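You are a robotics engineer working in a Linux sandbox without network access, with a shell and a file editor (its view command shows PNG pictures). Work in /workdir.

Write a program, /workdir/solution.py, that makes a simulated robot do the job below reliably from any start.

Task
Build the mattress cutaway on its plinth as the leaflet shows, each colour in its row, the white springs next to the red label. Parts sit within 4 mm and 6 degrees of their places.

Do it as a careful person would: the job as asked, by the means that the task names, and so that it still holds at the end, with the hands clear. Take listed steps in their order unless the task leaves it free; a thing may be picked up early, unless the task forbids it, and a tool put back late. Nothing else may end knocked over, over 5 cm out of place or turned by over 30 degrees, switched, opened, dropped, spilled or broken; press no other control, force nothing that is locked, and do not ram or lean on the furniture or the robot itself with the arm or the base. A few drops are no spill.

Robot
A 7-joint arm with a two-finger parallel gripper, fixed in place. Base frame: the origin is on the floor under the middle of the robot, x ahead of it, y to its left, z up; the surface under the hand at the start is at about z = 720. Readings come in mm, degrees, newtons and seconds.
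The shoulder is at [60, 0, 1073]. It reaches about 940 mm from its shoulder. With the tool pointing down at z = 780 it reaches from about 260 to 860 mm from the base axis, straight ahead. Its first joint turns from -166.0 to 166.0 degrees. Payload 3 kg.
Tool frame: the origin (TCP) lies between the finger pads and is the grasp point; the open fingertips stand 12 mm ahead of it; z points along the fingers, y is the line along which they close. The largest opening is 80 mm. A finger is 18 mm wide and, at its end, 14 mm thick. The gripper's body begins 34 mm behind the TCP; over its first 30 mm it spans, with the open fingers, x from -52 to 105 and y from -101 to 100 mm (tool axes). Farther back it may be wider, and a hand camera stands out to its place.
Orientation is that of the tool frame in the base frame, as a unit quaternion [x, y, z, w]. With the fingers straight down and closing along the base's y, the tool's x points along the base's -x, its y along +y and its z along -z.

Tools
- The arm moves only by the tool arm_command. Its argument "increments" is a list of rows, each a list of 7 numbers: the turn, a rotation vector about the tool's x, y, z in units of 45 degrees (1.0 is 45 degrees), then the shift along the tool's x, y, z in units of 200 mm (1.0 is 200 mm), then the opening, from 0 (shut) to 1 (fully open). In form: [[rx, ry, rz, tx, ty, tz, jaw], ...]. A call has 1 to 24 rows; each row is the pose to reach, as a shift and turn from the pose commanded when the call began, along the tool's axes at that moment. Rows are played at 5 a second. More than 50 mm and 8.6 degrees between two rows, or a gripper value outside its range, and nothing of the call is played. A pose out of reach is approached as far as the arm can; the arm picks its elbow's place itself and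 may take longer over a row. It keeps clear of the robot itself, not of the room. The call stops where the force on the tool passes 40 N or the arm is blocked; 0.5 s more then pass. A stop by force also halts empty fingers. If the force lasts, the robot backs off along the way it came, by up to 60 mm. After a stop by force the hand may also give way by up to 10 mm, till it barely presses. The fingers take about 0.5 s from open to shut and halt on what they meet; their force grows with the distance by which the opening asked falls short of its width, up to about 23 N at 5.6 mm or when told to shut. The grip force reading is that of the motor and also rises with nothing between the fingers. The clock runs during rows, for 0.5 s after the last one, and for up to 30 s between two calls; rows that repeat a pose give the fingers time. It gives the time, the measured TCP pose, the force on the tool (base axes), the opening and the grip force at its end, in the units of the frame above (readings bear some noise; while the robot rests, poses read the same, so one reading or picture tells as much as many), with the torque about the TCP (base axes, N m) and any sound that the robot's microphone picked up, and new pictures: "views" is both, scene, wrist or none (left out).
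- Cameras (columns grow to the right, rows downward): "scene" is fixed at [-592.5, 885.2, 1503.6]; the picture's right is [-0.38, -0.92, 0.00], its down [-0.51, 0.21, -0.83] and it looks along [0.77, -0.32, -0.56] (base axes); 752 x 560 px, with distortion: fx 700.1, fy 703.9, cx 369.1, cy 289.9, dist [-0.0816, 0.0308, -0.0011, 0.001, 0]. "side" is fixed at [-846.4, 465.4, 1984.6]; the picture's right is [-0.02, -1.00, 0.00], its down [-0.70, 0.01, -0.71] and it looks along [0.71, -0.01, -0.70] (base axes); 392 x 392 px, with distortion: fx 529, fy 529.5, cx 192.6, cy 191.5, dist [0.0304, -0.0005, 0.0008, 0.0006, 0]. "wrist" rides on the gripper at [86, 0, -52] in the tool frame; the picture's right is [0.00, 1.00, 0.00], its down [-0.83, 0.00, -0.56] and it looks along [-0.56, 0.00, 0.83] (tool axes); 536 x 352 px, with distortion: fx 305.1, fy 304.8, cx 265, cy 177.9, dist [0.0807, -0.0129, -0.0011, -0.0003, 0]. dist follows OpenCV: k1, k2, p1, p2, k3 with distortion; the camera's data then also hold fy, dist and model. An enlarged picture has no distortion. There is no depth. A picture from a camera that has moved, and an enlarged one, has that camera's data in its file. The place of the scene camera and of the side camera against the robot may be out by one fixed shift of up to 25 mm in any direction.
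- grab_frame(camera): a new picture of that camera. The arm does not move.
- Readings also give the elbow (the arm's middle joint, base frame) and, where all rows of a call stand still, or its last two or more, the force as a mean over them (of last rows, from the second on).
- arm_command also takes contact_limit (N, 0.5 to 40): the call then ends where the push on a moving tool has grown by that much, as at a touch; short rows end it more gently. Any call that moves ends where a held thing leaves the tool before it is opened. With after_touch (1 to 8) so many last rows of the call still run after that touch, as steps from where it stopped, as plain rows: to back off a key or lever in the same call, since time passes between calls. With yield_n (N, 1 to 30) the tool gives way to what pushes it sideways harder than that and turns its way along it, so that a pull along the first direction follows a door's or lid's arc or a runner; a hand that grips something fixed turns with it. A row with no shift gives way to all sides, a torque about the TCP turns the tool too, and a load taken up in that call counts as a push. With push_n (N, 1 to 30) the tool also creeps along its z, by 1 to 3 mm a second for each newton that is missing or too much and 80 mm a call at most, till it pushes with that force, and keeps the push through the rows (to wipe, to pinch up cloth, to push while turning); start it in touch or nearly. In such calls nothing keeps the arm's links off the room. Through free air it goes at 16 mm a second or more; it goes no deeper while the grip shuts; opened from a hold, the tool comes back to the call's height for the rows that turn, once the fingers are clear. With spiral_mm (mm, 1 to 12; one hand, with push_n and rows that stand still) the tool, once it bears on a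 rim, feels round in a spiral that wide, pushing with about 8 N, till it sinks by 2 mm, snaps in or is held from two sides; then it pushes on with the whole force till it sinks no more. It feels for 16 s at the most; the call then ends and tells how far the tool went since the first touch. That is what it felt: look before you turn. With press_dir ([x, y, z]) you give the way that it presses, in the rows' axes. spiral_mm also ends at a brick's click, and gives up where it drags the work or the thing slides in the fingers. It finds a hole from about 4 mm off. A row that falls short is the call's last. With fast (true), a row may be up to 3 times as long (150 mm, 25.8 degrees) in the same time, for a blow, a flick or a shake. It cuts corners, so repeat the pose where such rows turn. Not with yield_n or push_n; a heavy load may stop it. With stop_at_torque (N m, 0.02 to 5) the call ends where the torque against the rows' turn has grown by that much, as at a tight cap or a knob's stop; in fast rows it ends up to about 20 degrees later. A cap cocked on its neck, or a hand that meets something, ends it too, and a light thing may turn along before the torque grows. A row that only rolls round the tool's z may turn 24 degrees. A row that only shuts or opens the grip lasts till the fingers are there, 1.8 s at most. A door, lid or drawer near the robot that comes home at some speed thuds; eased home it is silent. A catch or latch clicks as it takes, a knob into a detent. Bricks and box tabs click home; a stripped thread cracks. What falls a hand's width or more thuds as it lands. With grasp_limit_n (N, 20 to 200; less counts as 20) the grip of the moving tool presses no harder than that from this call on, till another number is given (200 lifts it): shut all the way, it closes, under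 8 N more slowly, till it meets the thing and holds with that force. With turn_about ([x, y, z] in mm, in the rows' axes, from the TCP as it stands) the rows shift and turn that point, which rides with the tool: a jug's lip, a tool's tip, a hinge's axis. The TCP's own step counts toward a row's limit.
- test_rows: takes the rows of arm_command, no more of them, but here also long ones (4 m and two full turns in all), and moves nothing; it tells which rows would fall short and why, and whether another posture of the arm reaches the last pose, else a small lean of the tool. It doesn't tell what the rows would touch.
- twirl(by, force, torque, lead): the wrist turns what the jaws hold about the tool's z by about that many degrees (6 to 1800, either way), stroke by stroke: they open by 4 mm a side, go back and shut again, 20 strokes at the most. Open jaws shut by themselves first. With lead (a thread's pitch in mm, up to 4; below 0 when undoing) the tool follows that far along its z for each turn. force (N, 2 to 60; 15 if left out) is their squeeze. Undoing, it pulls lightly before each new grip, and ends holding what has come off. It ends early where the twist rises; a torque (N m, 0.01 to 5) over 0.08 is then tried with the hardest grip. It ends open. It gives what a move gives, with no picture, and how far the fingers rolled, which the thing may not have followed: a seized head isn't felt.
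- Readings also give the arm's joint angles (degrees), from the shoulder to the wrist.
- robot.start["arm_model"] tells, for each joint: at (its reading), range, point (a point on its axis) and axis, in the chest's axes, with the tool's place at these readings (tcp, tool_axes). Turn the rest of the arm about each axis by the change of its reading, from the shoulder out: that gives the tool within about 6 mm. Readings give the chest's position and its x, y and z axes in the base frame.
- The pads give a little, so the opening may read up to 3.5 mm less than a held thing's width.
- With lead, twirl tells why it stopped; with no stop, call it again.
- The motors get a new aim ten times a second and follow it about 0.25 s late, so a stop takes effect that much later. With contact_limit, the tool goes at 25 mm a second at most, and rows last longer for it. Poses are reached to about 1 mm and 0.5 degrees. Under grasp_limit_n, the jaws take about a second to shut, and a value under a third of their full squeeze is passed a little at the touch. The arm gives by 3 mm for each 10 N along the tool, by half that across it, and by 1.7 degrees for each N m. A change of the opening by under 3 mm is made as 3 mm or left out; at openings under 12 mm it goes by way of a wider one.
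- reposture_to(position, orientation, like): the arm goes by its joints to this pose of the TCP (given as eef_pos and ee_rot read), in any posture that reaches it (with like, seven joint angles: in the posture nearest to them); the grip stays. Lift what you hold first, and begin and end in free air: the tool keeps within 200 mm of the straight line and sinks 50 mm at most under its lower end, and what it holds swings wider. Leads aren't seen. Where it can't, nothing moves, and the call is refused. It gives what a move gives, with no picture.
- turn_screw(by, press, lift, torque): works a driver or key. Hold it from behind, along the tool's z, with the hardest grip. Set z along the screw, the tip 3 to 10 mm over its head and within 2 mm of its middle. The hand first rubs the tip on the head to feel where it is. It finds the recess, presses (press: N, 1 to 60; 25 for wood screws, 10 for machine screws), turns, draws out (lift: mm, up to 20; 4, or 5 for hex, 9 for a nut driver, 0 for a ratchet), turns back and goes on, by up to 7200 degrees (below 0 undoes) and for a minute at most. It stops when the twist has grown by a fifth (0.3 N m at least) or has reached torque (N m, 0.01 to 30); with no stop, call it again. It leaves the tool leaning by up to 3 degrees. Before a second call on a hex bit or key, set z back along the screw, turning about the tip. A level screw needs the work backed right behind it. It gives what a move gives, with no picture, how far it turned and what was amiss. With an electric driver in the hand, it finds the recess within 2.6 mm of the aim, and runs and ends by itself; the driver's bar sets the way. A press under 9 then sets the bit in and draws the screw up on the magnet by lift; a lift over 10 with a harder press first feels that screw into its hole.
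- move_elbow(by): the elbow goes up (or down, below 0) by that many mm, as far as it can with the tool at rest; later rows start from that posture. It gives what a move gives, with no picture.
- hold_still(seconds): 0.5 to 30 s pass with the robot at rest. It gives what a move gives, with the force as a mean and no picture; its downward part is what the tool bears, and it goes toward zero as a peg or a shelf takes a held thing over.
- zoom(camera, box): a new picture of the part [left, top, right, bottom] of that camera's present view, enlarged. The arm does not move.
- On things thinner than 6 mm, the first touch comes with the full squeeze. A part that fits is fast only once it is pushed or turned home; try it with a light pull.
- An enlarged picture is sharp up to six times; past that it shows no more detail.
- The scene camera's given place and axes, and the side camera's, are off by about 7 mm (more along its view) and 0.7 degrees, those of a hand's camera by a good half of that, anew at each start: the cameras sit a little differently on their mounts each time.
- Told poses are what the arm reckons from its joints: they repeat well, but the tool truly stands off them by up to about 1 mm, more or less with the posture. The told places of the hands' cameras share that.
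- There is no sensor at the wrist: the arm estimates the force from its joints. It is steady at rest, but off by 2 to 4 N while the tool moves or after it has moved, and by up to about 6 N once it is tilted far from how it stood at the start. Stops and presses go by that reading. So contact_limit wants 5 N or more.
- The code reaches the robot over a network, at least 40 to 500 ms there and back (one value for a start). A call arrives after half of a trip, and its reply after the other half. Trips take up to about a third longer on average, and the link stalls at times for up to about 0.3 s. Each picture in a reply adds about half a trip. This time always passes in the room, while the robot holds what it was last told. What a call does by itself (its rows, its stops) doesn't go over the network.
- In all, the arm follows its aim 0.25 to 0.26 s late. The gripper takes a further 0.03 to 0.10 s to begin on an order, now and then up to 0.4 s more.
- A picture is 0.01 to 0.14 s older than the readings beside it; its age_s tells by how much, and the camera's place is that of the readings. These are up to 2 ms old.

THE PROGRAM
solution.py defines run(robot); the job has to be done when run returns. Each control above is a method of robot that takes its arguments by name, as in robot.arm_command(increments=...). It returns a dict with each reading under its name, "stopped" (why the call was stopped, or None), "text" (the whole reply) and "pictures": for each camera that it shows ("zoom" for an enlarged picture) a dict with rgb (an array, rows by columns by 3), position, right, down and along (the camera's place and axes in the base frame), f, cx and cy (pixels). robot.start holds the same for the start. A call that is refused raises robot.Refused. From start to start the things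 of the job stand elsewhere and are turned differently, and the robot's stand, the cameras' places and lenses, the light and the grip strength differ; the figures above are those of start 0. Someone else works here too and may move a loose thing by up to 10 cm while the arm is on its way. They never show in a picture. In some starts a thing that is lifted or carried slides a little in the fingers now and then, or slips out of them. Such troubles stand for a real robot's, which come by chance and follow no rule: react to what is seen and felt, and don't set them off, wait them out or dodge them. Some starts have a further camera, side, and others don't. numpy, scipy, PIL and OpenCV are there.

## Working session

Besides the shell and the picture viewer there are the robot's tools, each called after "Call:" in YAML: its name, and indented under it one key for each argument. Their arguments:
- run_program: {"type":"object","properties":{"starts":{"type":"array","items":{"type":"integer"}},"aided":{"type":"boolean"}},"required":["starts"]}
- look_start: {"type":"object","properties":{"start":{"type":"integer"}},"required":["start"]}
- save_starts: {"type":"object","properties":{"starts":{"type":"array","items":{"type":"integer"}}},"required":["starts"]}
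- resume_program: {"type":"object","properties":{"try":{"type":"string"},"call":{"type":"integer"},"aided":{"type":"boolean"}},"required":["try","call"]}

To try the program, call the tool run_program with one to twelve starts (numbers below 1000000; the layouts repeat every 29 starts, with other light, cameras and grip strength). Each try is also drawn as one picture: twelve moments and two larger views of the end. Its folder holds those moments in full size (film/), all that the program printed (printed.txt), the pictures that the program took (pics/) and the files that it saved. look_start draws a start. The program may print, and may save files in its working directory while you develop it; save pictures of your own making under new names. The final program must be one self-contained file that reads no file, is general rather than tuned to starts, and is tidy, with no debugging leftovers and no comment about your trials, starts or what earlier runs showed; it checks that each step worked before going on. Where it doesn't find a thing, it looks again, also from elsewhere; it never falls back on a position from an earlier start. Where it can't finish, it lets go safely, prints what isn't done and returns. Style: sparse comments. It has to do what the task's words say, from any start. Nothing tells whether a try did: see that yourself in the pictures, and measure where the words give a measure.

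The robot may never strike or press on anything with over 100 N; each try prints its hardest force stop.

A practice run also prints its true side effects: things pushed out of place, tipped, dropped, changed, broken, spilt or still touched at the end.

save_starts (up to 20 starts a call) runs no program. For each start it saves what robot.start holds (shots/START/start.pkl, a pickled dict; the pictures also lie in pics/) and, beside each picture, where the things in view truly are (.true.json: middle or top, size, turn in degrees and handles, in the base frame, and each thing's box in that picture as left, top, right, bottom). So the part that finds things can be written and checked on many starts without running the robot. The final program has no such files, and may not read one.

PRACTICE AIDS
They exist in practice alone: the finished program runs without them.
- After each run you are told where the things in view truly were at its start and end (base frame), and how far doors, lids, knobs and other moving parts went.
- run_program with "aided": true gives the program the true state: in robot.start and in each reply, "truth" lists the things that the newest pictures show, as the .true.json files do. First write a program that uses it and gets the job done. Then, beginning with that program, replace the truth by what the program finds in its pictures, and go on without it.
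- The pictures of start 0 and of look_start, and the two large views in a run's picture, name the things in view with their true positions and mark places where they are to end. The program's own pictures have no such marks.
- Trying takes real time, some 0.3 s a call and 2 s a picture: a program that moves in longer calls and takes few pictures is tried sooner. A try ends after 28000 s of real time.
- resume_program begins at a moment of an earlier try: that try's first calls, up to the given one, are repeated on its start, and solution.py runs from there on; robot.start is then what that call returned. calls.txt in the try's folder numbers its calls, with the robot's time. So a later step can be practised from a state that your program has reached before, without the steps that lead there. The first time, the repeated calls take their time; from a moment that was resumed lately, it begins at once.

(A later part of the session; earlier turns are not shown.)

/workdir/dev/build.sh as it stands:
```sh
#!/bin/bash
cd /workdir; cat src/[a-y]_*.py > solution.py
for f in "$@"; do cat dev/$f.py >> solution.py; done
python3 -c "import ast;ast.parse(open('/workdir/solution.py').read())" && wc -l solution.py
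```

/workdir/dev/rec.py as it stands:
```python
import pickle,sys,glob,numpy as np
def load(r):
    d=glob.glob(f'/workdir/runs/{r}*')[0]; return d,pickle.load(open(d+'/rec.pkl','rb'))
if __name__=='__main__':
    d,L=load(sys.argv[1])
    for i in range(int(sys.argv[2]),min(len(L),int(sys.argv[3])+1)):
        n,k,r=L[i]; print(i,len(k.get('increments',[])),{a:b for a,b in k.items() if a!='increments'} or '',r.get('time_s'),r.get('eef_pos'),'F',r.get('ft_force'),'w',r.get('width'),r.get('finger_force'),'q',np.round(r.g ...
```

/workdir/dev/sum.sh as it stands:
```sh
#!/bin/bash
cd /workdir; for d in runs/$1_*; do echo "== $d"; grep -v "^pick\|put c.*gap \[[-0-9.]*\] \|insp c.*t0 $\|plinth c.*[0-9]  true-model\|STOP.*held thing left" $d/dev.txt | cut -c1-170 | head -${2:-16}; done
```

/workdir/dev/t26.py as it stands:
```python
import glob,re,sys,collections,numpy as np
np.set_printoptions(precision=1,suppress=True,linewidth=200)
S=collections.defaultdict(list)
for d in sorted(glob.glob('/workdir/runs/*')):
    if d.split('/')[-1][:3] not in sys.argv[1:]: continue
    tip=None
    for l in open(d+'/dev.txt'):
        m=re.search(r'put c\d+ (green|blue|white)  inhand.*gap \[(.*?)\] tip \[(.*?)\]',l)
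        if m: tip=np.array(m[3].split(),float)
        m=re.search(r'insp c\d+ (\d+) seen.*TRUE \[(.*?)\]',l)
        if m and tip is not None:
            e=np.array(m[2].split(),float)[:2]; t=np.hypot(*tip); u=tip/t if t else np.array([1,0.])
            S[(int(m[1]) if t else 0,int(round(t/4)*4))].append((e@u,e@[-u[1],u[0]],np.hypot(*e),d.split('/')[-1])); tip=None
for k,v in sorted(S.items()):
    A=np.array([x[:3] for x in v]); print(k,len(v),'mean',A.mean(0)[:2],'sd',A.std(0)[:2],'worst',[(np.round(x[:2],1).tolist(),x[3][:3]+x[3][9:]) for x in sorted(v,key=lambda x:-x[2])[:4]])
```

Call:
run_program:
  starts: [269,270,271,272,273,274,275,276,277,278,279,280]
  aided: true

```text
start 269: the program ran to its end; ended at 701 s after 303 calls; force stops 0; side effects: none; picture: runs/032_start269/film.png
truly, at the start (base frame, mm): sample plinth middle [422.0, 375.0, 736.0], turned -135.0 degrees; pocket spring middle [214.0, 586.0, 762.0], turned -53.0 degrees; pocket spring middle [71.0, 582.0, 762.0], turned -155.0 degrees; pocket spring middle [366.0, 574.0, 762.0], turned 128.0 degrees; pocket spring middle [209.0, 434.0, 762.0], turned 158.0 degrees; pocket spring middle [149.0, 739.0, 762.0], turned -145.0 degrees; pocket spring middle [307.0, 613.0, 762.0], turned -132.0 degrees; pocket spring middle [234.0, 711.0, 762.0], turned -173.0 degrees; pocket spring middle [279.0, 503.0, 762.0], turned -139.0 degrees; pocket spring middle [88.0, 677.0, 762.0], turned -161.0 degrees; foam edge rail middle [667.0, 64.0, 762.0], turned 156.0 degrees; foam edge rail middle [810.0, 132.0, 762.0], turned -167.0 degrees; foam strip middle [570.0, 208.0, 731.0], turned -48.0 degrees; foam strip middle [658.0, 290.0, 731.0], turned -61.0 degrees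; foam strip middle [507.0, 141.0, 731.0], turned -40.0 degrees; quilted top panel middle [788.0, 421.0, 738.0], turned 121.0 degrees
truly, at the end (base frame, mm): sample plinth middle [422.0, 375.0, 736.0], turned -135.0 degrees; pocket spring middle [346.0, 374.0, 784.0], turned -90.0 degrees; pocket spring middle [384.0, 413.0, 784.0], turned 161.0 degrees; pocket spring middle [421.0, 452.0, 784.0], turned -156.0 degrees; pocket spring middle [499.0, 375.0, 784.0], turned 133.0 degrees; pocket spring middle [461.0, 337.0, 784.0], turned 178.0 degrees; pocket spring middle [423.0, 298.0, 784.0], turned 124.0 degrees; foam edge rail middle [489.0, 443.0, 784.0], turned -135.0 degrees; foam edge rail middle [354.0, 307.0, 784.0], turned -135.0 degrees; foam strip middle [383.0, 413.0, 838.0], turned -134.0 degrees; foam strip middle [422.0, 375.0, 838.0], turned -134.0 degrees; foam strip middle [460.0, 336.0, 838.0], turned -134.0 degrees; quilted top panel middle [441.0, 356.0, 867.0], turned -135.0 degrees
The cutaway is built.
calls 304 robot s 700 cpu 48

start 270: the program ran to its end; ended at 786 s after 346 calls; force stops 1, the hardest at 40 N; side effects: none; picture: runs/032_start270/film.png
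truly, at the start (base frame, mm): sample plinth middle [491.0, 172.0, 736.0], turned 178.0 degrees; pocket spring middle [517.0, 547.0, 762.0], turned -87.0 degrees; pocket spring middle [372.0, 625.0, 762.0], turned 136.0 degrees; pocket spring middle [595.0, 417.0, 762.0], turned 106.0 degrees; pocket spring middle [399.0, 369.0, 762.0], turned -99.0 degrees; pocket spring middle [618.0, 611.0, 762.0], turned 84.0 degrees; pocket spring middle [515.0, 407.0, 762.0], turned -86.0 degrees; pocket spring middle [587.0, 494.0, 762.0], turned 109.0 degrees; pocket spring middle [388.0, 515.0, 762.0], turned 40.0 degrees; pocket spring middle [471.0, 668.0, 762.0], turned 67.0 degrees; foam edge rail middle [423.0, -237.0, 762.0], turned -97.0 degrees; foam edge rail middle [682.0, -183.0, 762.0], turned -110.0 degrees; foam strip middle [445.0, -59.0, 731.0], turned -90.0 degrees; foam strip middle [535.0, -68.0, 731.0], turned -101.0 degrees; foam strip middle [354.0, -58.0, 731.0], turned 98.0 degrees; quilted top panel middle [747.0, -42.0, 738.0], turned 8.0 degrees
truly, at the end (base frame, mm): sample plinth middle [491.0, 172.0, 736.0], turned 178.0 degrees; pocket spring middle [493.0, 225.0, 784.0], turned -52.0 degrees; pocket spring middle [547.0, 223.0, 784.0], turned 165.0 degrees; pocket spring middle [441.0, 229.0, 784.0], turned 62.0 degrees; pocket spring middle [545.0, 171.0, 784.0], turned -58.0 degrees; pocket spring middle [493.0, 170.0, 784.0], turned 167.0 degrees; pocket spring middle [436.0, 120.0, 784.0], turned 32.0 degrees; pocket spring middle [545.0, 116.0, 784.0], turned -48.0 degrees; pocket spring middle [489.0, 118.0, 784.0], turned 6.0 degrees; foam edge rail middle [588.0, 168.0, 784.0], turned -2.0 degrees; foam edge rail middle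 [396.0, 175.0, 784.0], turned -2.0 degrees; foam strip middle [494.0, 225.0, 838.0], turned 178.0 degrees; foam strip middle [492.0, 172.0, 838.0], turned 177.0 degrees; foam strip middle [491.0, 118.0, 838.0], turned -2.0 degrees; quilted top panel middle [491.0, 145.0, 867.0], turned -2.0 degrees; mattress cutaway leaflet middle [776.0, 267.0, 853.0], turned -93.0 degrees
The cutaway is built.
calls 347 robot s 785 cpu 44

start 271: the program ran to its end; ended at 930 s after 416 calls; force stops 0; side effects: none; picture: runs/032_start271/film.png
truly, at the start (base frame, mm): sample plinth middle [394.0, 388.0, 736.0], turned 52.0 degrees; pocket spring middle [107.0, 597.0, 762.0], turned -29.0 degrees; pocket spring middle [-21.0, 585.0, 762.0], turned -104.0 degrees; pocket spring middle [327.0, 571.0, 762.0], turned 102.0 degrees; pocket spring middle [142.0, 470.0, 762.0], turned -153.0 degrees; pocket spring middle [122.0, 759.0, 762.0], turned 119.0 degrees; pocket spring middle [214.0, 529.0, 762.0], turned -60.0 degrees; pocket spring middle [291.0, 739.0, 762.0], turned -105.0 degrees; pocket spring middle [55.0, 515.0, 762.0], turned -77.0 degrees; pocket spring middle [189.0, 654.0, 762.0], turned -111.0 degrees; foam edge rail middle [599.0, 22.0, 762.0], turned 139.0 degrees; foam edge rail middle [798.0, 158.0, 762.0], turned -74.0 degrees; foam strip middle [528.0, 161.0, 731.0], turned -44.0 degrees; foam strip middle [618.0, 229.0, 731.0], turned -33.0 degrees; foam strip middle [455.0, 103.0, 731.0], turned -48.0 degrees; quilted top panel middle [749.0, 368.0, 738.0], turned 29.0 degrees
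truly, at the end (base frame, mm): sample plinth middle [394.0, 388.0, 736.0], turned 52.0 degrees; pocket spring middle [470.0, 399.0, 784.0], turned -63.0 degrees; pocket spring middle [406.0, 312.0, 784.0], turned 121.0 degrees; pocket spring middle [436.0, 355.0, 784.0], turned 114.0 degrees; foam edge rail middle [335.0, 312.0, 784.0], turned -128.0 degrees; foam edge rail middle [452.0, 464.0, 784.0], turned 52.0 degrees; foam strip middle [438.0, 355.0, 838.0], turned -127.0 degrees; foam strip middle [395.0, 388.0, 838.0], turned -127.0 degrees; foam strip middle [351.0, 422.0, 838.0], turned -127.0 degrees; quilted top panel middle [371.0, 405.0, 867.0], turned 53.0 degrees; mattress cutaway leaflet middle [562.0, 626.0, 853.0], turned -43.0 degrees
The cutaway is built.
calls 417 robot s 929 cpu 58

start 272: the program ran to its end; ended at 807 s after 329 calls; force stops 0; side effects: none; picture: runs/032_start272/film.png
truly, at the start (base frame, mm): sample plinth middle [439.0, 419.0, 736.0], turned -133.0 degrees; pocket spring middle [183.0, 628.0, 762.0], turned -132.0 degrees; pocket spring middle [4.0, 581.0, 762.0], turned -168.0 degrees; pocket spring middle [307.0, 608.0, 762.0], turned 32.0 degrees; pocket spring middle [213.0, 442.0, 762.0], turned 150.0 degrees; pocket spring middle [164.0, 792.0, 762.0], turned -20.0 degrees; pocket spring middle [259.0, 539.0, 762.0], turned -126.0 degrees; pocket spring middle [267.0, 708.0, 762.0], turned 7.0 degrees; pocket spring middle [127.0, 533.0, 762.0], turned 45.0 degrees; pocket spring middle [81.0, 651.0, 762.0], turned -19.0 degrees; foam edge rail middle [670.0, 28.0, 762.0], turned -54.0 degrees; foam edge rail middle [863.0, 201.0, 762.0], turned -31.0 degrees; foam strip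 middle [557.0, 198.0, 731.0], turned -41.0 degrees; foam strip middle [666.0, 237.0, 731.0], turned -32.0 degrees; foam strip middle [485.0, 140.0, 731.0], turned -48.0 degrees; quilted top panel middle [809.0, 369.0, 738.0], turned -159.0 degrees
truly, at the end (base frame, mm): sample plinth middle [439.0, 419.0, 736.0], turned -133.0 degrees; pocket spring middle [516.0, 421.0, 784.0], turned -43.0 degrees; pocket spring middle [442.0, 343.0, 784.0], turned -18.0 degrees; pocket spring middle [478.0, 383.0, 784.0], turned -79.0 degrees; foam edge rail middle [504.0, 489.0, 784.0], turned 46.0 degrees; foam edge rail middle [372.0, 349.0, 784.0], turned 47.0 degrees; foam strip middle [400.0, 456.0, 838.0], turned -133.0 degrees; foam strip middle [439.0, 420.0, 838.0], turned -133.0 degrees; foam strip middle [479.0, 382.0, 838.0], turned -133.0 degrees; quilted top panel middle [459.0, 400.0, 867.0], turned -133.0 degrees; mattress cutaway leaflet middle [588.0, 661.0, 853.0], turned -49.0 degrees
The cutaway is built.
calls 330 robot s 806 cpu 53

start 273: the program ran to its end; ended at 703 s after 313 calls; force stops 0; side effects: none; picture: runs/032_start273/film.png
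truly, at the start (base frame, mm): sample plinth middle [402.0, 415.0, 736.0], turned 41.0 degrees; pocket spring middle [159.0, 624.0, 762.0], turned 148.0 degrees; pocket spring middle [6.0, 599.0, 762.0], turned -113.0 degrees; pocket spring middle [318.0, 631.0, 762.0], turned -155.0 degrees; pocket spring middle [150.0, 419.0, 762.0], turned 76.0 degrees; pocket spring middle [190.0, 694.0, 762.0], turned -144.0 degrees; pocket spring middle [238.0, 582.0, 762.0], turned -47.0 degrees; pocket spring middle [231.0, 761.0, 762.0], turned -92.0 degrees; pocket spring middle [207.0, 508.0, 762.0], turned 92.0 degrees; pocket spring middle [55.0, 523.0, 762.0], turned 112.0 degrees; foam edge rail middle [643.0, 64.0, 762.0], turned -39.0 degrees; foam edge rail middle [797.0, 209.0, 762.0], turned 140.0 degrees; foam strip middle [535.0, 173.0, 731.0], turned -42.0 degrees; foam strip middle [591.0, 225.0, 731.0], turned -45.0 degrees; foam strip middle [463.0, 118.0, 731.0], turned -43.0 degrees; quilted top panel middle [668.0, 302.0, 738.0], turned -45.0 degrees
truly, at the end (base frame, mm): sample plinth middle [402.0, 415.0, 736.0], turned 41.0 degrees; pocket spring middle [367.0, 456.0, 784.0], turned -148.0 degrees; pocket spring middle [327.0, 420.0, 784.0], turned 33.0 degrees; pocket spring middle [408.0, 490.0, 784.0], turned 30.0 degrees; foam edge rail middle [330.0, 352.0, 784.0], turned 41.0 degrees; foam edge rail middle [474.0, 478.0, 784.0], turned -139.0 degrees; foam strip middle [437.0, 374.0, 838.0], turned -139.0 degrees; foam strip middle [402.0, 414.0, 838.0], turned -139.0 degrees; foam strip middle [366.0, 456.0, 838.0], turned -139.0 degrees; quilted top panel middle [384.0, 435.0, 867.0], turned -139.0 degrees; mattress cutaway leaflet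 middle [542.0, 648.0, 853.0], turned -45.0 degrees
The cutaway is built.
calls 314 robot s 703 cpu 50

start 274: the program ran to its end; ended at 758 s after 306 calls; force stops 0; side effects: none; picture: runs/032_start274/film.png
truly, at the start (base frame, mm): sample plinth middle [422.0, 319.0, 736.0], turned 33.0 degrees; pocket spring middle [162.0, 489.0, 762.0], turned 125.0 degrees; pocket spring middle [36.0, 505.0, 762.0], turned 95.0 degrees; pocket spring middle [345.0, 508.0, 762.0], turned 55.0 degrees; pocket spring middle [192.0, 376.0, 762.0], turned 179.0 degrees; pocket spring middle [268.0, 711.0, 762.0], turned 64.0 degrees; pocket spring middle [268.0, 434.0, 762.0], turned -133.0 degrees; pocket spring middle [271.0, 575.0, 762.0], turned 43.0 degrees; pocket spring middle [115.0, 434.0, 762.0], turned 37.0 degrees; pocket spring middle [138.0, 590.0, 762.0], turned 74.0 degrees; foam edge rail middle [813.0, 25.0, 762.0], turned -40.0 degrees; foam edge rail middle [746.0, 55.0, 762.0], turned -52.0 degrees; foam strip middle [569.0, 61.0, 731.0], turned -45.0 degrees; foam strip middle [626.0, 162.0, 731.0], turned -39.0 degrees; foam strip middle [525.0, 4.0, 731.0], turned -46.0 degrees; quilted top panel middle [769.0, 270.0, 738.0], turned 66.0 degrees
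truly, at the end (base frame, mm): sample plinth middle [422.0, 319.0, 736.0], turned 33.0 degrees; pocket spring middle [498.0, 303.0, 784.0], turned 80.0 degrees; pocket spring middle [407.0, 242.0, 784.0], turned -50.0 degrees; pocket spring middle [453.0, 273.0, 784.0], turned -53.0 degrees; pocket spring middle [438.0, 393.0, 784.0], turned -25.0 degrees; pocket spring middle [393.0, 364.0, 784.0], turned 3.0 degrees; pocket spring middle [347.0, 333.0, 784.0], turned -1.0 degrees; foam edge rail middle [341.0, 267.0, 784.0], turned 33.0 degrees; foam edge rail middle [501.0, 371.0, 784.0], turned 33.0 degrees; foam strip middle [451.0, 273.0, 838.0], turned -146.0 degrees; foam strip middle [422.0, 318.0, 838.0], turned -147.0 degrees; foam strip middle [392.0, 363.0, 838.0], turned 34.0 degrees; quilted top panel middle [408.0, 341.0, 867.0], turned 33.0 degrees; mattress cutaway leaflet middle [529.0, 587.0, 853.0], turned -47.0 degrees
The cutaway is built.
calls 307 robot s 757 cpu 49

start 275: the program ran to its end; ended at 716 s after 305 calls; force stops 0; side effects: none; picture: runs/032_start275/film.png
truly, at the start (base frame, mm): sample plinth middle [470.0, 409.0, 736.0], turned 130.0 degrees; pocket spring middle [245.0, 653.0, 762.0], turned -25.0 degrees; pocket spring middle [46.0, 602.0, 762.0], turned 148.0 degrees; pocket spring middle [402.0, 620.0, 762.0], turned 62.0 degrees; pocket spring middle [238.0, 449.0, 762.0], turned -118.0 degrees; pocket spring middle [289.0, 787.0, 762.0], turned 24.0 degrees; pocket spring middle [340.0, 559.0, 762.0], turned 99.0 degrees; pocket spring middle [336.0, 686.0, 762.0], turned -11.0 degrees; pocket spring middle [205.0, 539.0, 762.0], turned 52.0 degrees; pocket spring middle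 [172.0, 701.0, 762.0], turned -116.0 degrees; foam edge rail middle [716.0, 54.0, 762.0], turned -44.0 degrees; foam edge rail middle [862.0, 135.0, 762.0], turned 84.0 degrees; foam strip middle [610.0, 145.0, 731.0], turned -49.0 degrees; foam strip middle [679.0, 239.0, 731.0], turned -36.0 degrees; foam strip middle [530.0, 100.0, 731.0], turned -49.0 degrees; quilted top panel middle [761.0, 322.0, 738.0], turned -47.0 degrees
truly, at the end (base frame, mm): sample plinth middle [470.0, 409.0, 736.0], turned 130.0 degrees; pocket spring middle [428.0, 374.0, 784.0], turned -3.0 degrees; pocket spring middle [393.0, 416.0, 784.0], turned 46.0 degrees; pocket spring middle [463.0, 334.0, 784.0], turned -120.0 degrees; foam edge rail middle [532.0, 337.0, 784.0], turned -50.0 degrees; foam edge rail middle [407.0, 482.0, 784.0], turned 130.0 degrees; foam strip middle [512.0, 445.0, 838.0], turned -50.0 degrees; foam strip middle [470.0, 409.0, 838.0], turned -50.0 degrees; foam strip middle [430.0, 375.0, 838.0], turned -49.0 degrees; quilted top panel middle [449.0, 392.0, 867.0], turned -50.0 degrees; mattress cutaway leaflet middle [591.0, 660.0, 853.0], turned -42.0 degrees
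The cutaway is built.
calls 306 robot s 715 cpu 48

start 276: the program ran to its end; ended at 715 s after 319 calls; force stops 0; side effects: none; picture: runs/032_start276/film.png
truly, at the start (base frame, mm): sample plinth middle [397.0, 408.0, 736.0], turned -52.0 degrees; pocket spring middle [236.0, 642.0, 762.0], turned 25.0 degrees; pocket spring middle [17.0, 628.0, 762.0], turned 11.0 degrees; pocket spring middle [344.0, 616.0, 762.0], turned 10.0 degrees; pocket spring middle [166.0, 495.0, 762.0], turned 91.0 degrees; pocket spring middle [313.0, 696.0, 762.0], turned -133.0 degrees; pocket spring middle [264.0, 551.0, 762.0], turned 108.0 degrees; pocket spring middle [177.0, 754.0, 762.0], turned 23.0 degrees; pocket spring middle [111.0, 561.0, 762.0], turned 69.0 degrees; pocket spring middle [88.0, 699.0, 762.0], turned 105.0 degrees; foam edge rail middle [673.0, 63.0, 762.0], turned -53.0 degrees; foam edge rail middle [871.0, 188.0, 762.0], turned 56.0 degrees; foam strip middle [562.0, 206.0, 731.0], turned -44.0 degrees; foam strip middle [660.0, 260.0, 731.0], turned -55.0 degrees; foam strip middle [516.0, 134.0, 731.0], turned -43.0 degrees; quilted top panel middle [746.0, 374.0, 738.0], turned -49.0 degrees
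truly, at the end (base frame, mm): sample plinth middle [397.0, 408.0, 736.0], turned -52.0 degrees; pocket spring middle [390.0, 332.0, 784.0], turned -110.0 degrees; pocket spring middle [320.0, 418.0, 784.0], turned -41.0 degrees; pocket spring middle [354.0, 374.0, 784.0], turned 36.0 degrees; foam edge rail middle [337.0, 484.0, 784.0], turned -51.0 degrees; foam edge rail middle [457.0, 333.0, 784.0], turned -51.0 degrees; foam strip middle [355.0, 375.0, 838.0], turned -51.0 degrees; foam strip middle [397.0, 409.0, 838.0], turned -52.0 degrees; foam strip middle [439.0, 442.0, 838.0], turned -52.0 degrees; quilted top panel middle [418.0, 425.0, 867.0], turned -51.0 degrees; mattress cutaway leaflet middle [557.0, 675.0, 853.0], turned -44.0 degrees
The cutaway is built.
calls 320 robot s 715 cpu 51

start 277: the program ran to its end; ended at 949 s after 416 calls; force stops 0; side effects: none; picture: runs/032_start277/film.png
truly, at the start (base frame, mm): sample plinth middle [417.0, 414.0, 736.0], turned -47.0 degrees; pocket spring middle [224.0, 633.0, 762.0], turned -58.0 degrees; pocket spring middle [49.0, 650.0, 762.0], turned -130.0 degrees; pocket spring middle [375.0, 614.0, 762.0], turned 45.0 degrees; pocket spring middle [194.0, 477.0, 762.0], turned -50.0 degrees; pocket spring middle [262.0, 849.0, 762.0], turned 63.0 degrees; pocket spring middle [263.0, 561.0, 762.0], turned -17.0 degrees; pocket spring middle [282.0, 695.0, 762.0], turned -63.0 degrees; pocket spring middle [114.0, 531.0, 762.0], turned 93.0 degrees; pocket spring middle [140.0, 735.0, 762.0], turned -142.0 degrees; foam edge rail middle [658.0, 73.0, 762.0], turned -45.0 degrees; foam edge rail middle [745.0, 68.0, 762.0], turned -65.0 degrees; foam strip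 middle [580.0, 208.0, 731.0], turned -40.0 degrees; foam strip middle [685.0, 300.0, 731.0], turned -35.0 degrees; foam strip middle [506.0, 143.0, 731.0], turned -51.0 degrees; quilted top panel middle [783.0, 430.0, 738.0], turned 117.0 degrees
truly, at the end (base frame, mm): sample plinth middle [417.0, 414.0, 736.0], turned -47.0 degrees; pocket spring middle [340.0, 417.0, 784.0], turned -94.0 degrees; pocket spring middle [413.0, 340.0, 784.0], turned -87.0 degrees; pocket spring middle [377.0, 377.0, 784.0], turned 3.0 degrees; foam edge rail middle [482.0, 344.0, 784.0], turned -47.0 degrees; foam edge rail middle [351.0, 485.0, 784.0], turned -47.0 degrees; foam strip middle [378.0, 377.0, 838.0], turned -47.0 degrees; foam strip middle [417.0, 414.0, 838.0], turned -47.0 degrees; foam strip middle [456.0, 451.0, 838.0], turned -47.0 degrees; quilted top panel middle [436.0, 433.0, 867.0], turned 133.0 degrees; mattress cutaway leaflet middle [534.0, 697.0, 853.0], turned -39.0 degrees
The cutaway is built.
calls 417 robot s 948 cpu 55

start 278: the program ran to its end; ended at 848 s after 365 calls; force stops 0; side effects: none; picture: runs/032_start278/film.png
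truly, at the start (base frame, mm): sample plinth middle [491.0, 388.0, 736.0], turned 170.0 degrees; pocket spring middle [250.0, 572.0, 762.0], turned -19.0 degrees; pocket spring middle [124.0, 579.0, 762.0], turned 20.0 degrees; pocket spring middle [364.0, 567.0, 762.0], turned 126.0 degrees; pocket spring middle [277.0, 307.0, 762.0], turned 0.0 degrees; pocket spring middle [363.0, 741.0, 762.0], turned 54.0 degrees; pocket spring middle [247.0, 447.0, 762.0], turned -24.0 degrees; pocket spring middle [311.0, 684.0, 762.0], turned 100.0 degrees; pocket spring middle [196.0, 510.0, 762.0], turned 88.0 degrees; pocket spring middle [187.0, 634.0, 762.0], turned 171.0 degrees; foam edge rail middle [776.0, -29.0, 762.0], turned -123.0 degrees; foam edge rail middle [915.0, 172.0, 762.0], turned 164.0 degrees; foam strip middle [643.0, 123.0, 731.0], turned -45.0 degrees; foam strip middle [712.0, 183.0, 731.0], turned -48.0 degrees; foam strip middle [592.0, 74.0, 731.0], turned -46.0 degrees; quilted top panel middle [788.0, 287.0, 738.0], turned -44.0 degrees
truly, at the end (base frame, mm): sample plinth middle [491.0, 388.0, 736.0], turned 170.0 degrees; pocket spring middle [482.0, 336.0, 784.0], turned 138.0 degrees; pocket spring middle [534.0, 326.0, 784.0], turned -17.0 degrees; pocket spring middle [429.0, 346.0, 784.0], turned -142.0 degrees; foam edge rail middle [586.0, 373.0, 784.0], turned -10.0 degrees; foam edge rail middle [396.0, 404.0, 784.0], turned 170.0 degrees; foam strip middle [500.0, 443.0, 838.0], turned -10.0 degrees; foam strip middle [491.0, 389.0, 838.0], turned -10.0 degrees; foam strip middle [483.0, 335.0, 838.0], turned -9.0 degrees; quilted top panel middle [488.0, 363.0, 867.0], turned -10.0 degrees; mattress cutaway leaflet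 middle [643.0, 615.0, 853.0], turned -45.0 degrees
The cutaway is built.
calls 366 robot s 847 cpu 53

start 279: the program ran to its end; ended at 781 s after 328 calls; force stops 0; side effects: none; picture: runs/032_start279/film.png
truly, at the start (base frame, mm): sample plinth middle [342.0, 542.0, 736.0], turned -71.0 degrees; pocket spring middle [110.0, 717.0, 762.0], turned 155.0 degrees; pocket spring middle [-27.0, 692.0, 762.0], turned 52.0 degrees; pocket spring middle [230.0, 717.0, 762.0], turned 90.0 degrees; pocket spring middle [99.0, 587.0, 762.0], turned 165.0 degrees; pocket spring middle [233.0, 841.0, 762.0], turned 126.0 degrees; pocket spring middle [167.0, 645.0, 762.0], turned -53.0 degrees; pocket spring middle [162.0, 793.0, 762.0], turned 19.0 degrees; pocket spring middle [22.0, 626.0, 762.0], turned 19.0 degrees; pocket spring middle [18.0, 752.0, 762.0], turned -135.0 degrees; foam edge rail middle [687.0, 168.0, 762.0], turned -166.0 degrees; foam edge rail middle [830.0, 331.0, 762.0], turned 164.0 degrees; foam strip middle [493.0, 282.0, 731.0], turned -41.0 degrees; foam strip middle [559.0, 349.0, 731.0], turned -41.0 degrees; foam strip middle [445.0, 203.0, 731.0], turned -37.0 degrees; quilted top panel middle [713.0, 447.0, 738.0], turned 29.0 degrees
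truly, at the end (base frame, mm): sample plinth middle [342.0, 542.0, 736.0], turned -71.0 degrees; pocket spring middle [308.0, 474.0, 784.0], turned 169.0 degrees; pocket spring middle [273.0, 576.0, 784.0], turned -10.0 degrees; pocket spring middle [290.0, 525.0, 784.0], turned 83.0 degrees; foam edge rail middle [309.0, 632.0, 784.0], turned -71.0 degrees; foam edge rail middle [374.0, 451.0, 784.0], turned 109.0 degrees; foam strip middle [292.0, 525.0, 838.0], turned -71.0 degrees; foam strip middle [341.0, 542.0, 838.0], turned -71.0 degrees; foam strip middle [393.0, 561.0, 838.0], turned -71.0 degrees; quilted top panel middle [367.0, 550.0, 867.0], turned 109.0 degrees; mattress cutaway leaflet middle [513.0, 738.0, 853.0], turned -44.0 degrees
The cutaway is built.
calls 329 robot s 780 cpu 49

start 280: the program ran to its end; ended at 737 s after 313 calls; force stops 1, the hardest at 40 N; side effects: none; picture: runs/032_start280/film.png
truly, at the start (base frame, mm): sample plinth middle [588.0, 115.0, 736.0], turned -4.0 degrees; pocket spring middle [552.0, 347.0, 762.0], turned -93.0 degrees; pocket spring middle [443.0, 517.0, 762.0], turned 103.0 degrees; pocket spring middle [706.0, 274.0, 762.0], turned 62.0 degrees; pocket spring middle [486.0, 262.0, 762.0], turned 85.0 degrees; pocket spring middle [654.0, 506.0, 762.0], turned 112.0 degrees; pocket spring middle [579.0, 272.0, 762.0], turned -78.0 degrees; pocket spring middle [631.0, 403.0, 762.0], turned -16.0 degrees; pocket spring middle [486.0, 420.0, 762.0], turned 46.0 degrees; pocket spring middle [540.0, 515.0, 762.0], turned 39.0 degrees; foam edge rail middle [539.0, -337.0, 762.0], turned 101.0 degrees; foam edge rail middle [734.0, -368.0, 762.0], turned -139.0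 degrees; foam strip middle [553.0, -163.0, 731.0], turned -98.0 degrees; foam strip middle [644.0, -123.0, 731.0], turned -90.0 degrees; foam strip middle [469.0, -179.0, 731.0], turned -88.0 degrees; quilted top panel middle [811.0, -169.0, 738.0], turned -141.0 degrees
truly, at the end (base frame, mm): sample plinth middle [588.0, 116.0, 736.0], turned -4.0 degrees; pocket spring middle [638.0, 58.0, 784.0], turned -141.0 degrees; pocket spring middle [530.0, 66.0, 784.0], turned 142.0 degrees; pocket spring middle [584.0, 62.0, 784.0], turned -12.0 degrees; pocket spring middle [533.0, 119.0, 784.0], turned -17.0 degrees; pocket spring middle [642.0, 112.0, 784.0], turned 55.0 degrees; pocket spring middle [588.0, 115.0, 784.0], turned -117.0 degrees; foam edge rail middle [492.0, 123.0, 784.0], turned 176.0 degrees; foam edge rail middle [683.0, 110.0, 784.0], turned -4.0 degrees; foam strip middle [583.0, 62.0, 838.0], turned 176.0 degrees; foam strip middle [587.0, 116.0, 838.0], turned 176.0 degrees; foam strip middle [591.0, 170.0, 838.0], turned 176.0 degrees; quilted top panel middle [590.0, 143.0, 867.0], turned 176.0 degrees; mattress cutaway leaflet middle [888.0, 218.0, 853.0], turned -88.0 degrees
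The cutaway is built.
calls 314 robot s 736 cpu 44
```

```bash
cd /workdir; dev/sum.sh 032 8 | grep -v survey; cd dev; python3 t26.py 032 2>&1 | tail -14 | cut -c1-200; grep -h "insp c[0-9]* [89] " ../runs/032_*/dev.txt | sed 's/.*TRUE//' | tr -d '\n' | cut -c1-900
```

```text
== runs/032_start269
== runs/032_start270
  STOP call 214 stopped in row 9: the force on the tool passed its limit at 40 N (the readings are from after the stop); the commanded pose is now the measured one
  put c235 white  inhand [-2. -0.  5.] t0 gap [5.6, 5.4, 5.6, 5.6, 5.4, 5.5] tip [0. 0.]
== runs/032_start271
  put c77 rail  inhand [-0.  0.  5.] t0 gap [5.0, 13.0, 12.2, 4.9, 4.9, 5.1] tip [0. 0.]
  TROUBLE c155 stopped in row 8: the held thing left the tool; the commanded pose is now the measured one 
  FOLLOW c167 new blue [217. 529. 762.]
  SEARCH c167 lacks [] new [('blue', array([217., 529., 762.]), 0, '[0.3 0.2 0. ] y0.0 t0')]
  FOLLOW c187 blue [143. 469. 762.] -> gone
  FOLLOW c187 new blue [183. 383. 762.]
  TROUBLE c187 the blue part is no longer where it was 
== runs/032_start272
  FOLLOW c43 new cream [665. 236. 731.]
  SEARCH c43 lacks [] new [('cream', array([665., 236., 731.]), 0, '[0.6 1.4 0. ] y-0.3 t0')]
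  TROUBLE c100 the fingers did not close on the green part 
  FOLLOW c107 green [127. 531. 762.] -> gone
  FOLLOW c107 new green [171. 484. 762.]
  SEARCH c107 lacks [] new [('green', array([171., 484., 762.]), 0, '[-0.2  0.1  0. ] y0.0 t0')]
== runs/032_start273
== runs/032_start274
== runs/032_start275
== runs/032_start276
  TROUBLE c287 the fingers did not close on the panel part 
  FOLLOW c294 panel [747. 375. 728.] -> gone
  FOLLOW c294 new panel [739. 287. 728.]
  SEARCH c294 lacks [] new [('panel', array([739., 287., 728.]), 0, '[-0.5  0.3  0. ] y0.1 t0')]
== runs/032_start277
  TROUBLE c168 the blue part does not go down [8.4, 8.0, 8.3, 8.3, 8.3, 11.8]
  put c290 white  inhand [ 1. -1.  4.] t-1 gap [3.4, 3.5, 3.5, 3.6, 3.2, 3.3] tip [-4. -4.]
== runs/032_start278
  put c65 rail  inhand [-1.  1. -1.] t0 gap [7.4, -0.5] tip [0. 0.]
  FOLLOW c128 blue [246. 448. 762.] -> gone
  FOLLOW c128 new blue [163. 491. 762.]
  TROUBLE c128 the blue part is no longer where it was 
  TROUBLE c293 the pink part has slipped out 
  SEARCH c304 lacks ['pink'] new []
  FOLLOW c317 new pink [643. 126. 731.]
== runs/032_start279
  TROUBLE c151 the fingers did not close on the blue part 
  FOLLOW c159 blue [233. 841. 762.] -> gone
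  FOLLOW c159 new blue [178. 812. 762.]
  SEARCH c159 lacks [] new [('blue', array([178., 812., 762.]), 0, '[-0.7  0.3  0. ] y0.0 t0')]
== runs/032_start280
  STOP call 53 stopped in row 1: the force on the tool passed its limit at 40 N (the readings are from after the stop); the commanded pose is now the measured one
(0, 0) 53 mean [-0.2 -0.2] sd [0.8 0.9] worst [([1.0, -3.0], '032271'), ([-2.3, 0.8], '032276'), ([-1.9, -0.8], '032280'), ([1.4, 1.4], '032269')]
(5, 4) 9 mean [ 0.5 -0.1] sd [0.8 1.1] worst [([1.0, -2.1], '032271'), ([1.8, 0.4], '032272'), ([1.5, 0.6], '032273'), ([0.4, 1.3], '032276')]
(5, 8) 3 mean [ 0.1 -0.6] sd [1.2 1.1] worst [([-1.6, -1.3], '032279'), ([0.6, -1.5], '032278'), ([1.3, 0.8], '032275')]
(6, 4) 5 mean [0.9 0.4] sd [0.6 0.4] worst [([1.7, 0.4], '032272'), ([1.1, 0.8], '032278'), ([1.2, 0.6], '032276'), ([0.2, 0.5], '032279')]
(6, 8) 7 mean [-0.8 -0.1] sd [0.6 0.5] worst [([-1.5, -0.6], '032274'), ([-1.5, -0.1], '032271'), ([-1.1, -0.6], '032277'), ([-0.8, 0.8], '032269')]
(7, 0) 4 mean [0.8 1. ] sd [0.7 0.1] worst [([1.9, 1.1], '032278'), ([1.0, 1.0], '032272'), ([0.6, 0.8], '032280'), ([-0.1, 1.0], '032276')]
(7, 8) 3 mean [-1.1  0.9] sd [1.8 0.7] worst [([-2.8, -0.1], '032270'), ([-1.8, 1.3], '032279'), ([1.3, 1.5], '032275')]
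(8, 4) 12 mean [ 0.5 -0.5] sd [1.  0.8] worst [([2.7, -0.6], '032271'), ([1.3, -2.1], '032274'), ([-0.6, -1.3], '032276'), ([1.3, 0.2], '032272')]
(9, 4) 12 mean [-0.1  0.2] sd [1.3 1. ] worst [([1.4, -2.3], '032277'), ([-2.3, -0.1], '032276'), ([2.3, -0.6], '032270'), ([0.7, 1.7], '032272')]
 [ 0.3 -1.2  0. ] y0.0 t0  [0.5 1.  0. ] y0.0 t0  [-0.2  1.1  0. ] y0.0 t0  [-2.  -1.2  0. ] y0.0 t0  [ 1.5 -2.3  0. ] y0.0 t0  [1.5 0.9 0. ] y0.0 t0  [ 1.1 -0.8  0. ] y0.0 t0  [ 0.7 -1.7  0. ] y0.0 t0  [-0.3 -0.8  0. ] y0.0 t0  [ 0.8 -0.3  0. ] y0.0 t0  [-0.5 -2.4  0. ] y0.0 t0  [ 1.  -0.8  0. ] y0.0 t0  [1.2 0.4 0. ] y0.0 t0  [ 0.5 -0.9  0. ] y0.0 t0  [-1.3 -0.5  0. ] y0.0 t0  [1.6 1.7 0. ] y0.0 t0  [-0.7 -0.3  0. ] y0.0 t0  [-2.6  0.6  0. ] y0.0 t0  [-0.2 -1.3  0. ] y0.0 t0  [1.1 0.8 0. ] y0.0 t0  [-0.6 -0.2  0. ] y0.0 t0  [-0.8 -0.3  0. ] y0.0 t0  [-0.4  0.1  0. ] y0.0 t0  [-0.1 -0.4  0. ] y0.0 t0 
```

```bash
cd /workdir/dev; python3 rec.py 032_start270 208 217 | cut -c1-170; python3 rec.py 032_start280 49 56 | cut -c1-170; grep -n "c5[0-9] \|c6[0-9] " ../runs/032_start280/dev.txt | cut -c1-150;  grep -n "c2[0-3][0-9] " ../runs/032_start270/dev.txt | cut -c1-150; grep -h "passed its limit" ../runs/0[123]*/dev.txt | cut -c1-40 | awk '{print $7}' | sort | uniq -c | tr '\n' ' '
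```

```text
208 4  493.9 [492.0, 224.7, 838.6] F [-0.1, -0.1, -0.5] w 43.8 24.2 q [-35, 30, 58, 137, -47, 36, -77] 
209 2  494.9 [495.0, 224.6, 838.3] F [-1.9, -0.9, 0.7] w 43.8 24.7 q [-35, 31, 58, 136, -47, 36, -77] 
210 2  495.9 [496.0, 224.2, 838.2] F [-0.9, -0.8, -0.8] w 43.8 23.6 q [-35, 31, 58, 136, -47, 36, -77] 
211 1 {'contact_limit': 7.0} 496.8 [496.0, 224.3, 835.6] F [-0.8, 0.8, 1.1] w 43.8 23.8 q [-34, 31, 57, 136, -48, 36, -77] 
212 2  497.8 [496.0, 224.1, 835.6] F [-0.9, 0.9, 1.1] w 43.8 24.4 q [-34, 31, 57, 136, -48, 36, -77] 
213 2  498.8 [496.4, 225.2, 835.5] F [-0.9, 0.2, 0.6] w 43.8 24.1 q [-34, 31, 57, 136, -48, 36, -77] 
214 11 {'contact_limit': 7.0} 501.0 [496.3, 224.5, 824.7] F [-1.6, 0.1, 0.4] w 43.8 24.3 q [-32, 32, 55, 135, -50, 35, -76] stopped in row 9: the force on the tool passed
215 4 {'contact_limit': 7.0} 502.3 [496.5, 224.5, 824.7] F [-2.0, 0.9, 1.1] w 43.8 24.0 q [-32, 32, 55, 135, -50, 35, -76] stopped in row 3: the force on the tool changed
216 4  503.7 [496.3, 224.6, 838.6] F [0.4, 1.6, 0.8] w 43.8 24.0 q [-35, 31, 58, 136, -47, 36, -78] 
217 2  504.7 [495.8, 223.6, 838.3] F [-0.5, 2.0, 1.2] w 43.8 24.6 q [-35, 30, 58, 136, -47, 36, -78] 
49 24  120.2 [733.5, -367.8, 829.3] F [-0.1, 0.1, -2.1] w 41.9 0.0 q [-23, 58, -8, 65, 7, 58, 16] 
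50 2  121.2 [732.7, -368.9, 827.9] F [-1.2, 1.1, -1.0] w 41.9 0.0 q [-24, 58, -8, 65, 8, 58, 17] 
51 2  122.2 [733.3, -367.9, 827.8] F [-1.1, 1.2, -1.0] w 41.9 0.0 q [-24, 58, -8, 65, 8, 58, 17] 
52 7 {'contact_limit': 7.0} 124.3 [733.8, -367.9, 795.5] F [-0.2, 0.0, 1.6] w 41.9 0.1 q [-24, 62, -8, 63, 8, 56, 17] 
53 1  125.4 [734.0, -368.0, 797.0] F [-1.6, 0.1, 2.4] w 11.0 31.0 q [-24, 61, -8, 63, 8, 56, 17] stopped in row 1: the force on the tool passed its limit at 40 N (the 
54 2  126.4 [734.1, -368.0, 797.0] F [-0.8, -0.8, 2.1] w 11.0 30.9 q [-24, 61, -8, 63, 8, 56, 17] 
55 24  131.9 [702.8, -80.4, 911.4] F [-3.0, 1.0, 1.1] w 11.0 31.0 q [-15, 28, 8, 105, -5, 48, -35] 
56 13  135.1 [683.0, 108.8, 911.5] F [-0.9, -1.5, -0.7] w 11.0 30.9 q [-10, 27, 21, 108, -13, 47, -68] 
6:pick c54 t126 rail err [-0.4 -0.4  0. ] y0.1 t0 w 11.0 30.9 st [-21.   0.  -0.] str 683 el 1152
7:  put c59 rail  inhand [-1.  0.  1.] t0 gap [1.3] tip [0. 0.]
8:    insp c63 1 seen [-0.8  1. ] TRUE [-0.8  0.6  0. ] y0.0 t0 
9:pick c68 t161 green err [-0.4  0.1  0. ] y0.0 t0 w 45.5 30.7 st [45.  0. -0.] str 514 el 1274
34:  put c235 white  inhand [-2. -0.  5.] t0 gap [5.6, 5.4, 5.6, 5.6, 5.4, 5.5] tip [0. 0.]
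      5 1:       1 22:       2 6:       4 9:       3 the 
```

```bash
cd /workdir; dev/build.sh; awk 'length>120' solution.py | wc -l; md5sum solution.py; ls runs/026_start262/film | tr '\n' ' '
```

```text
1479 solution.py
0
468329e12e12fb4458561ba1477f30b7  solution.py
00_0s.png 01_25s.png 02_86s.png 03_109s.png 04_138s.png 05_171s.png 06_249s.png 07_313s.png 08_393s.png 09_487s.png 10_670s.png 11_779s.png 
```

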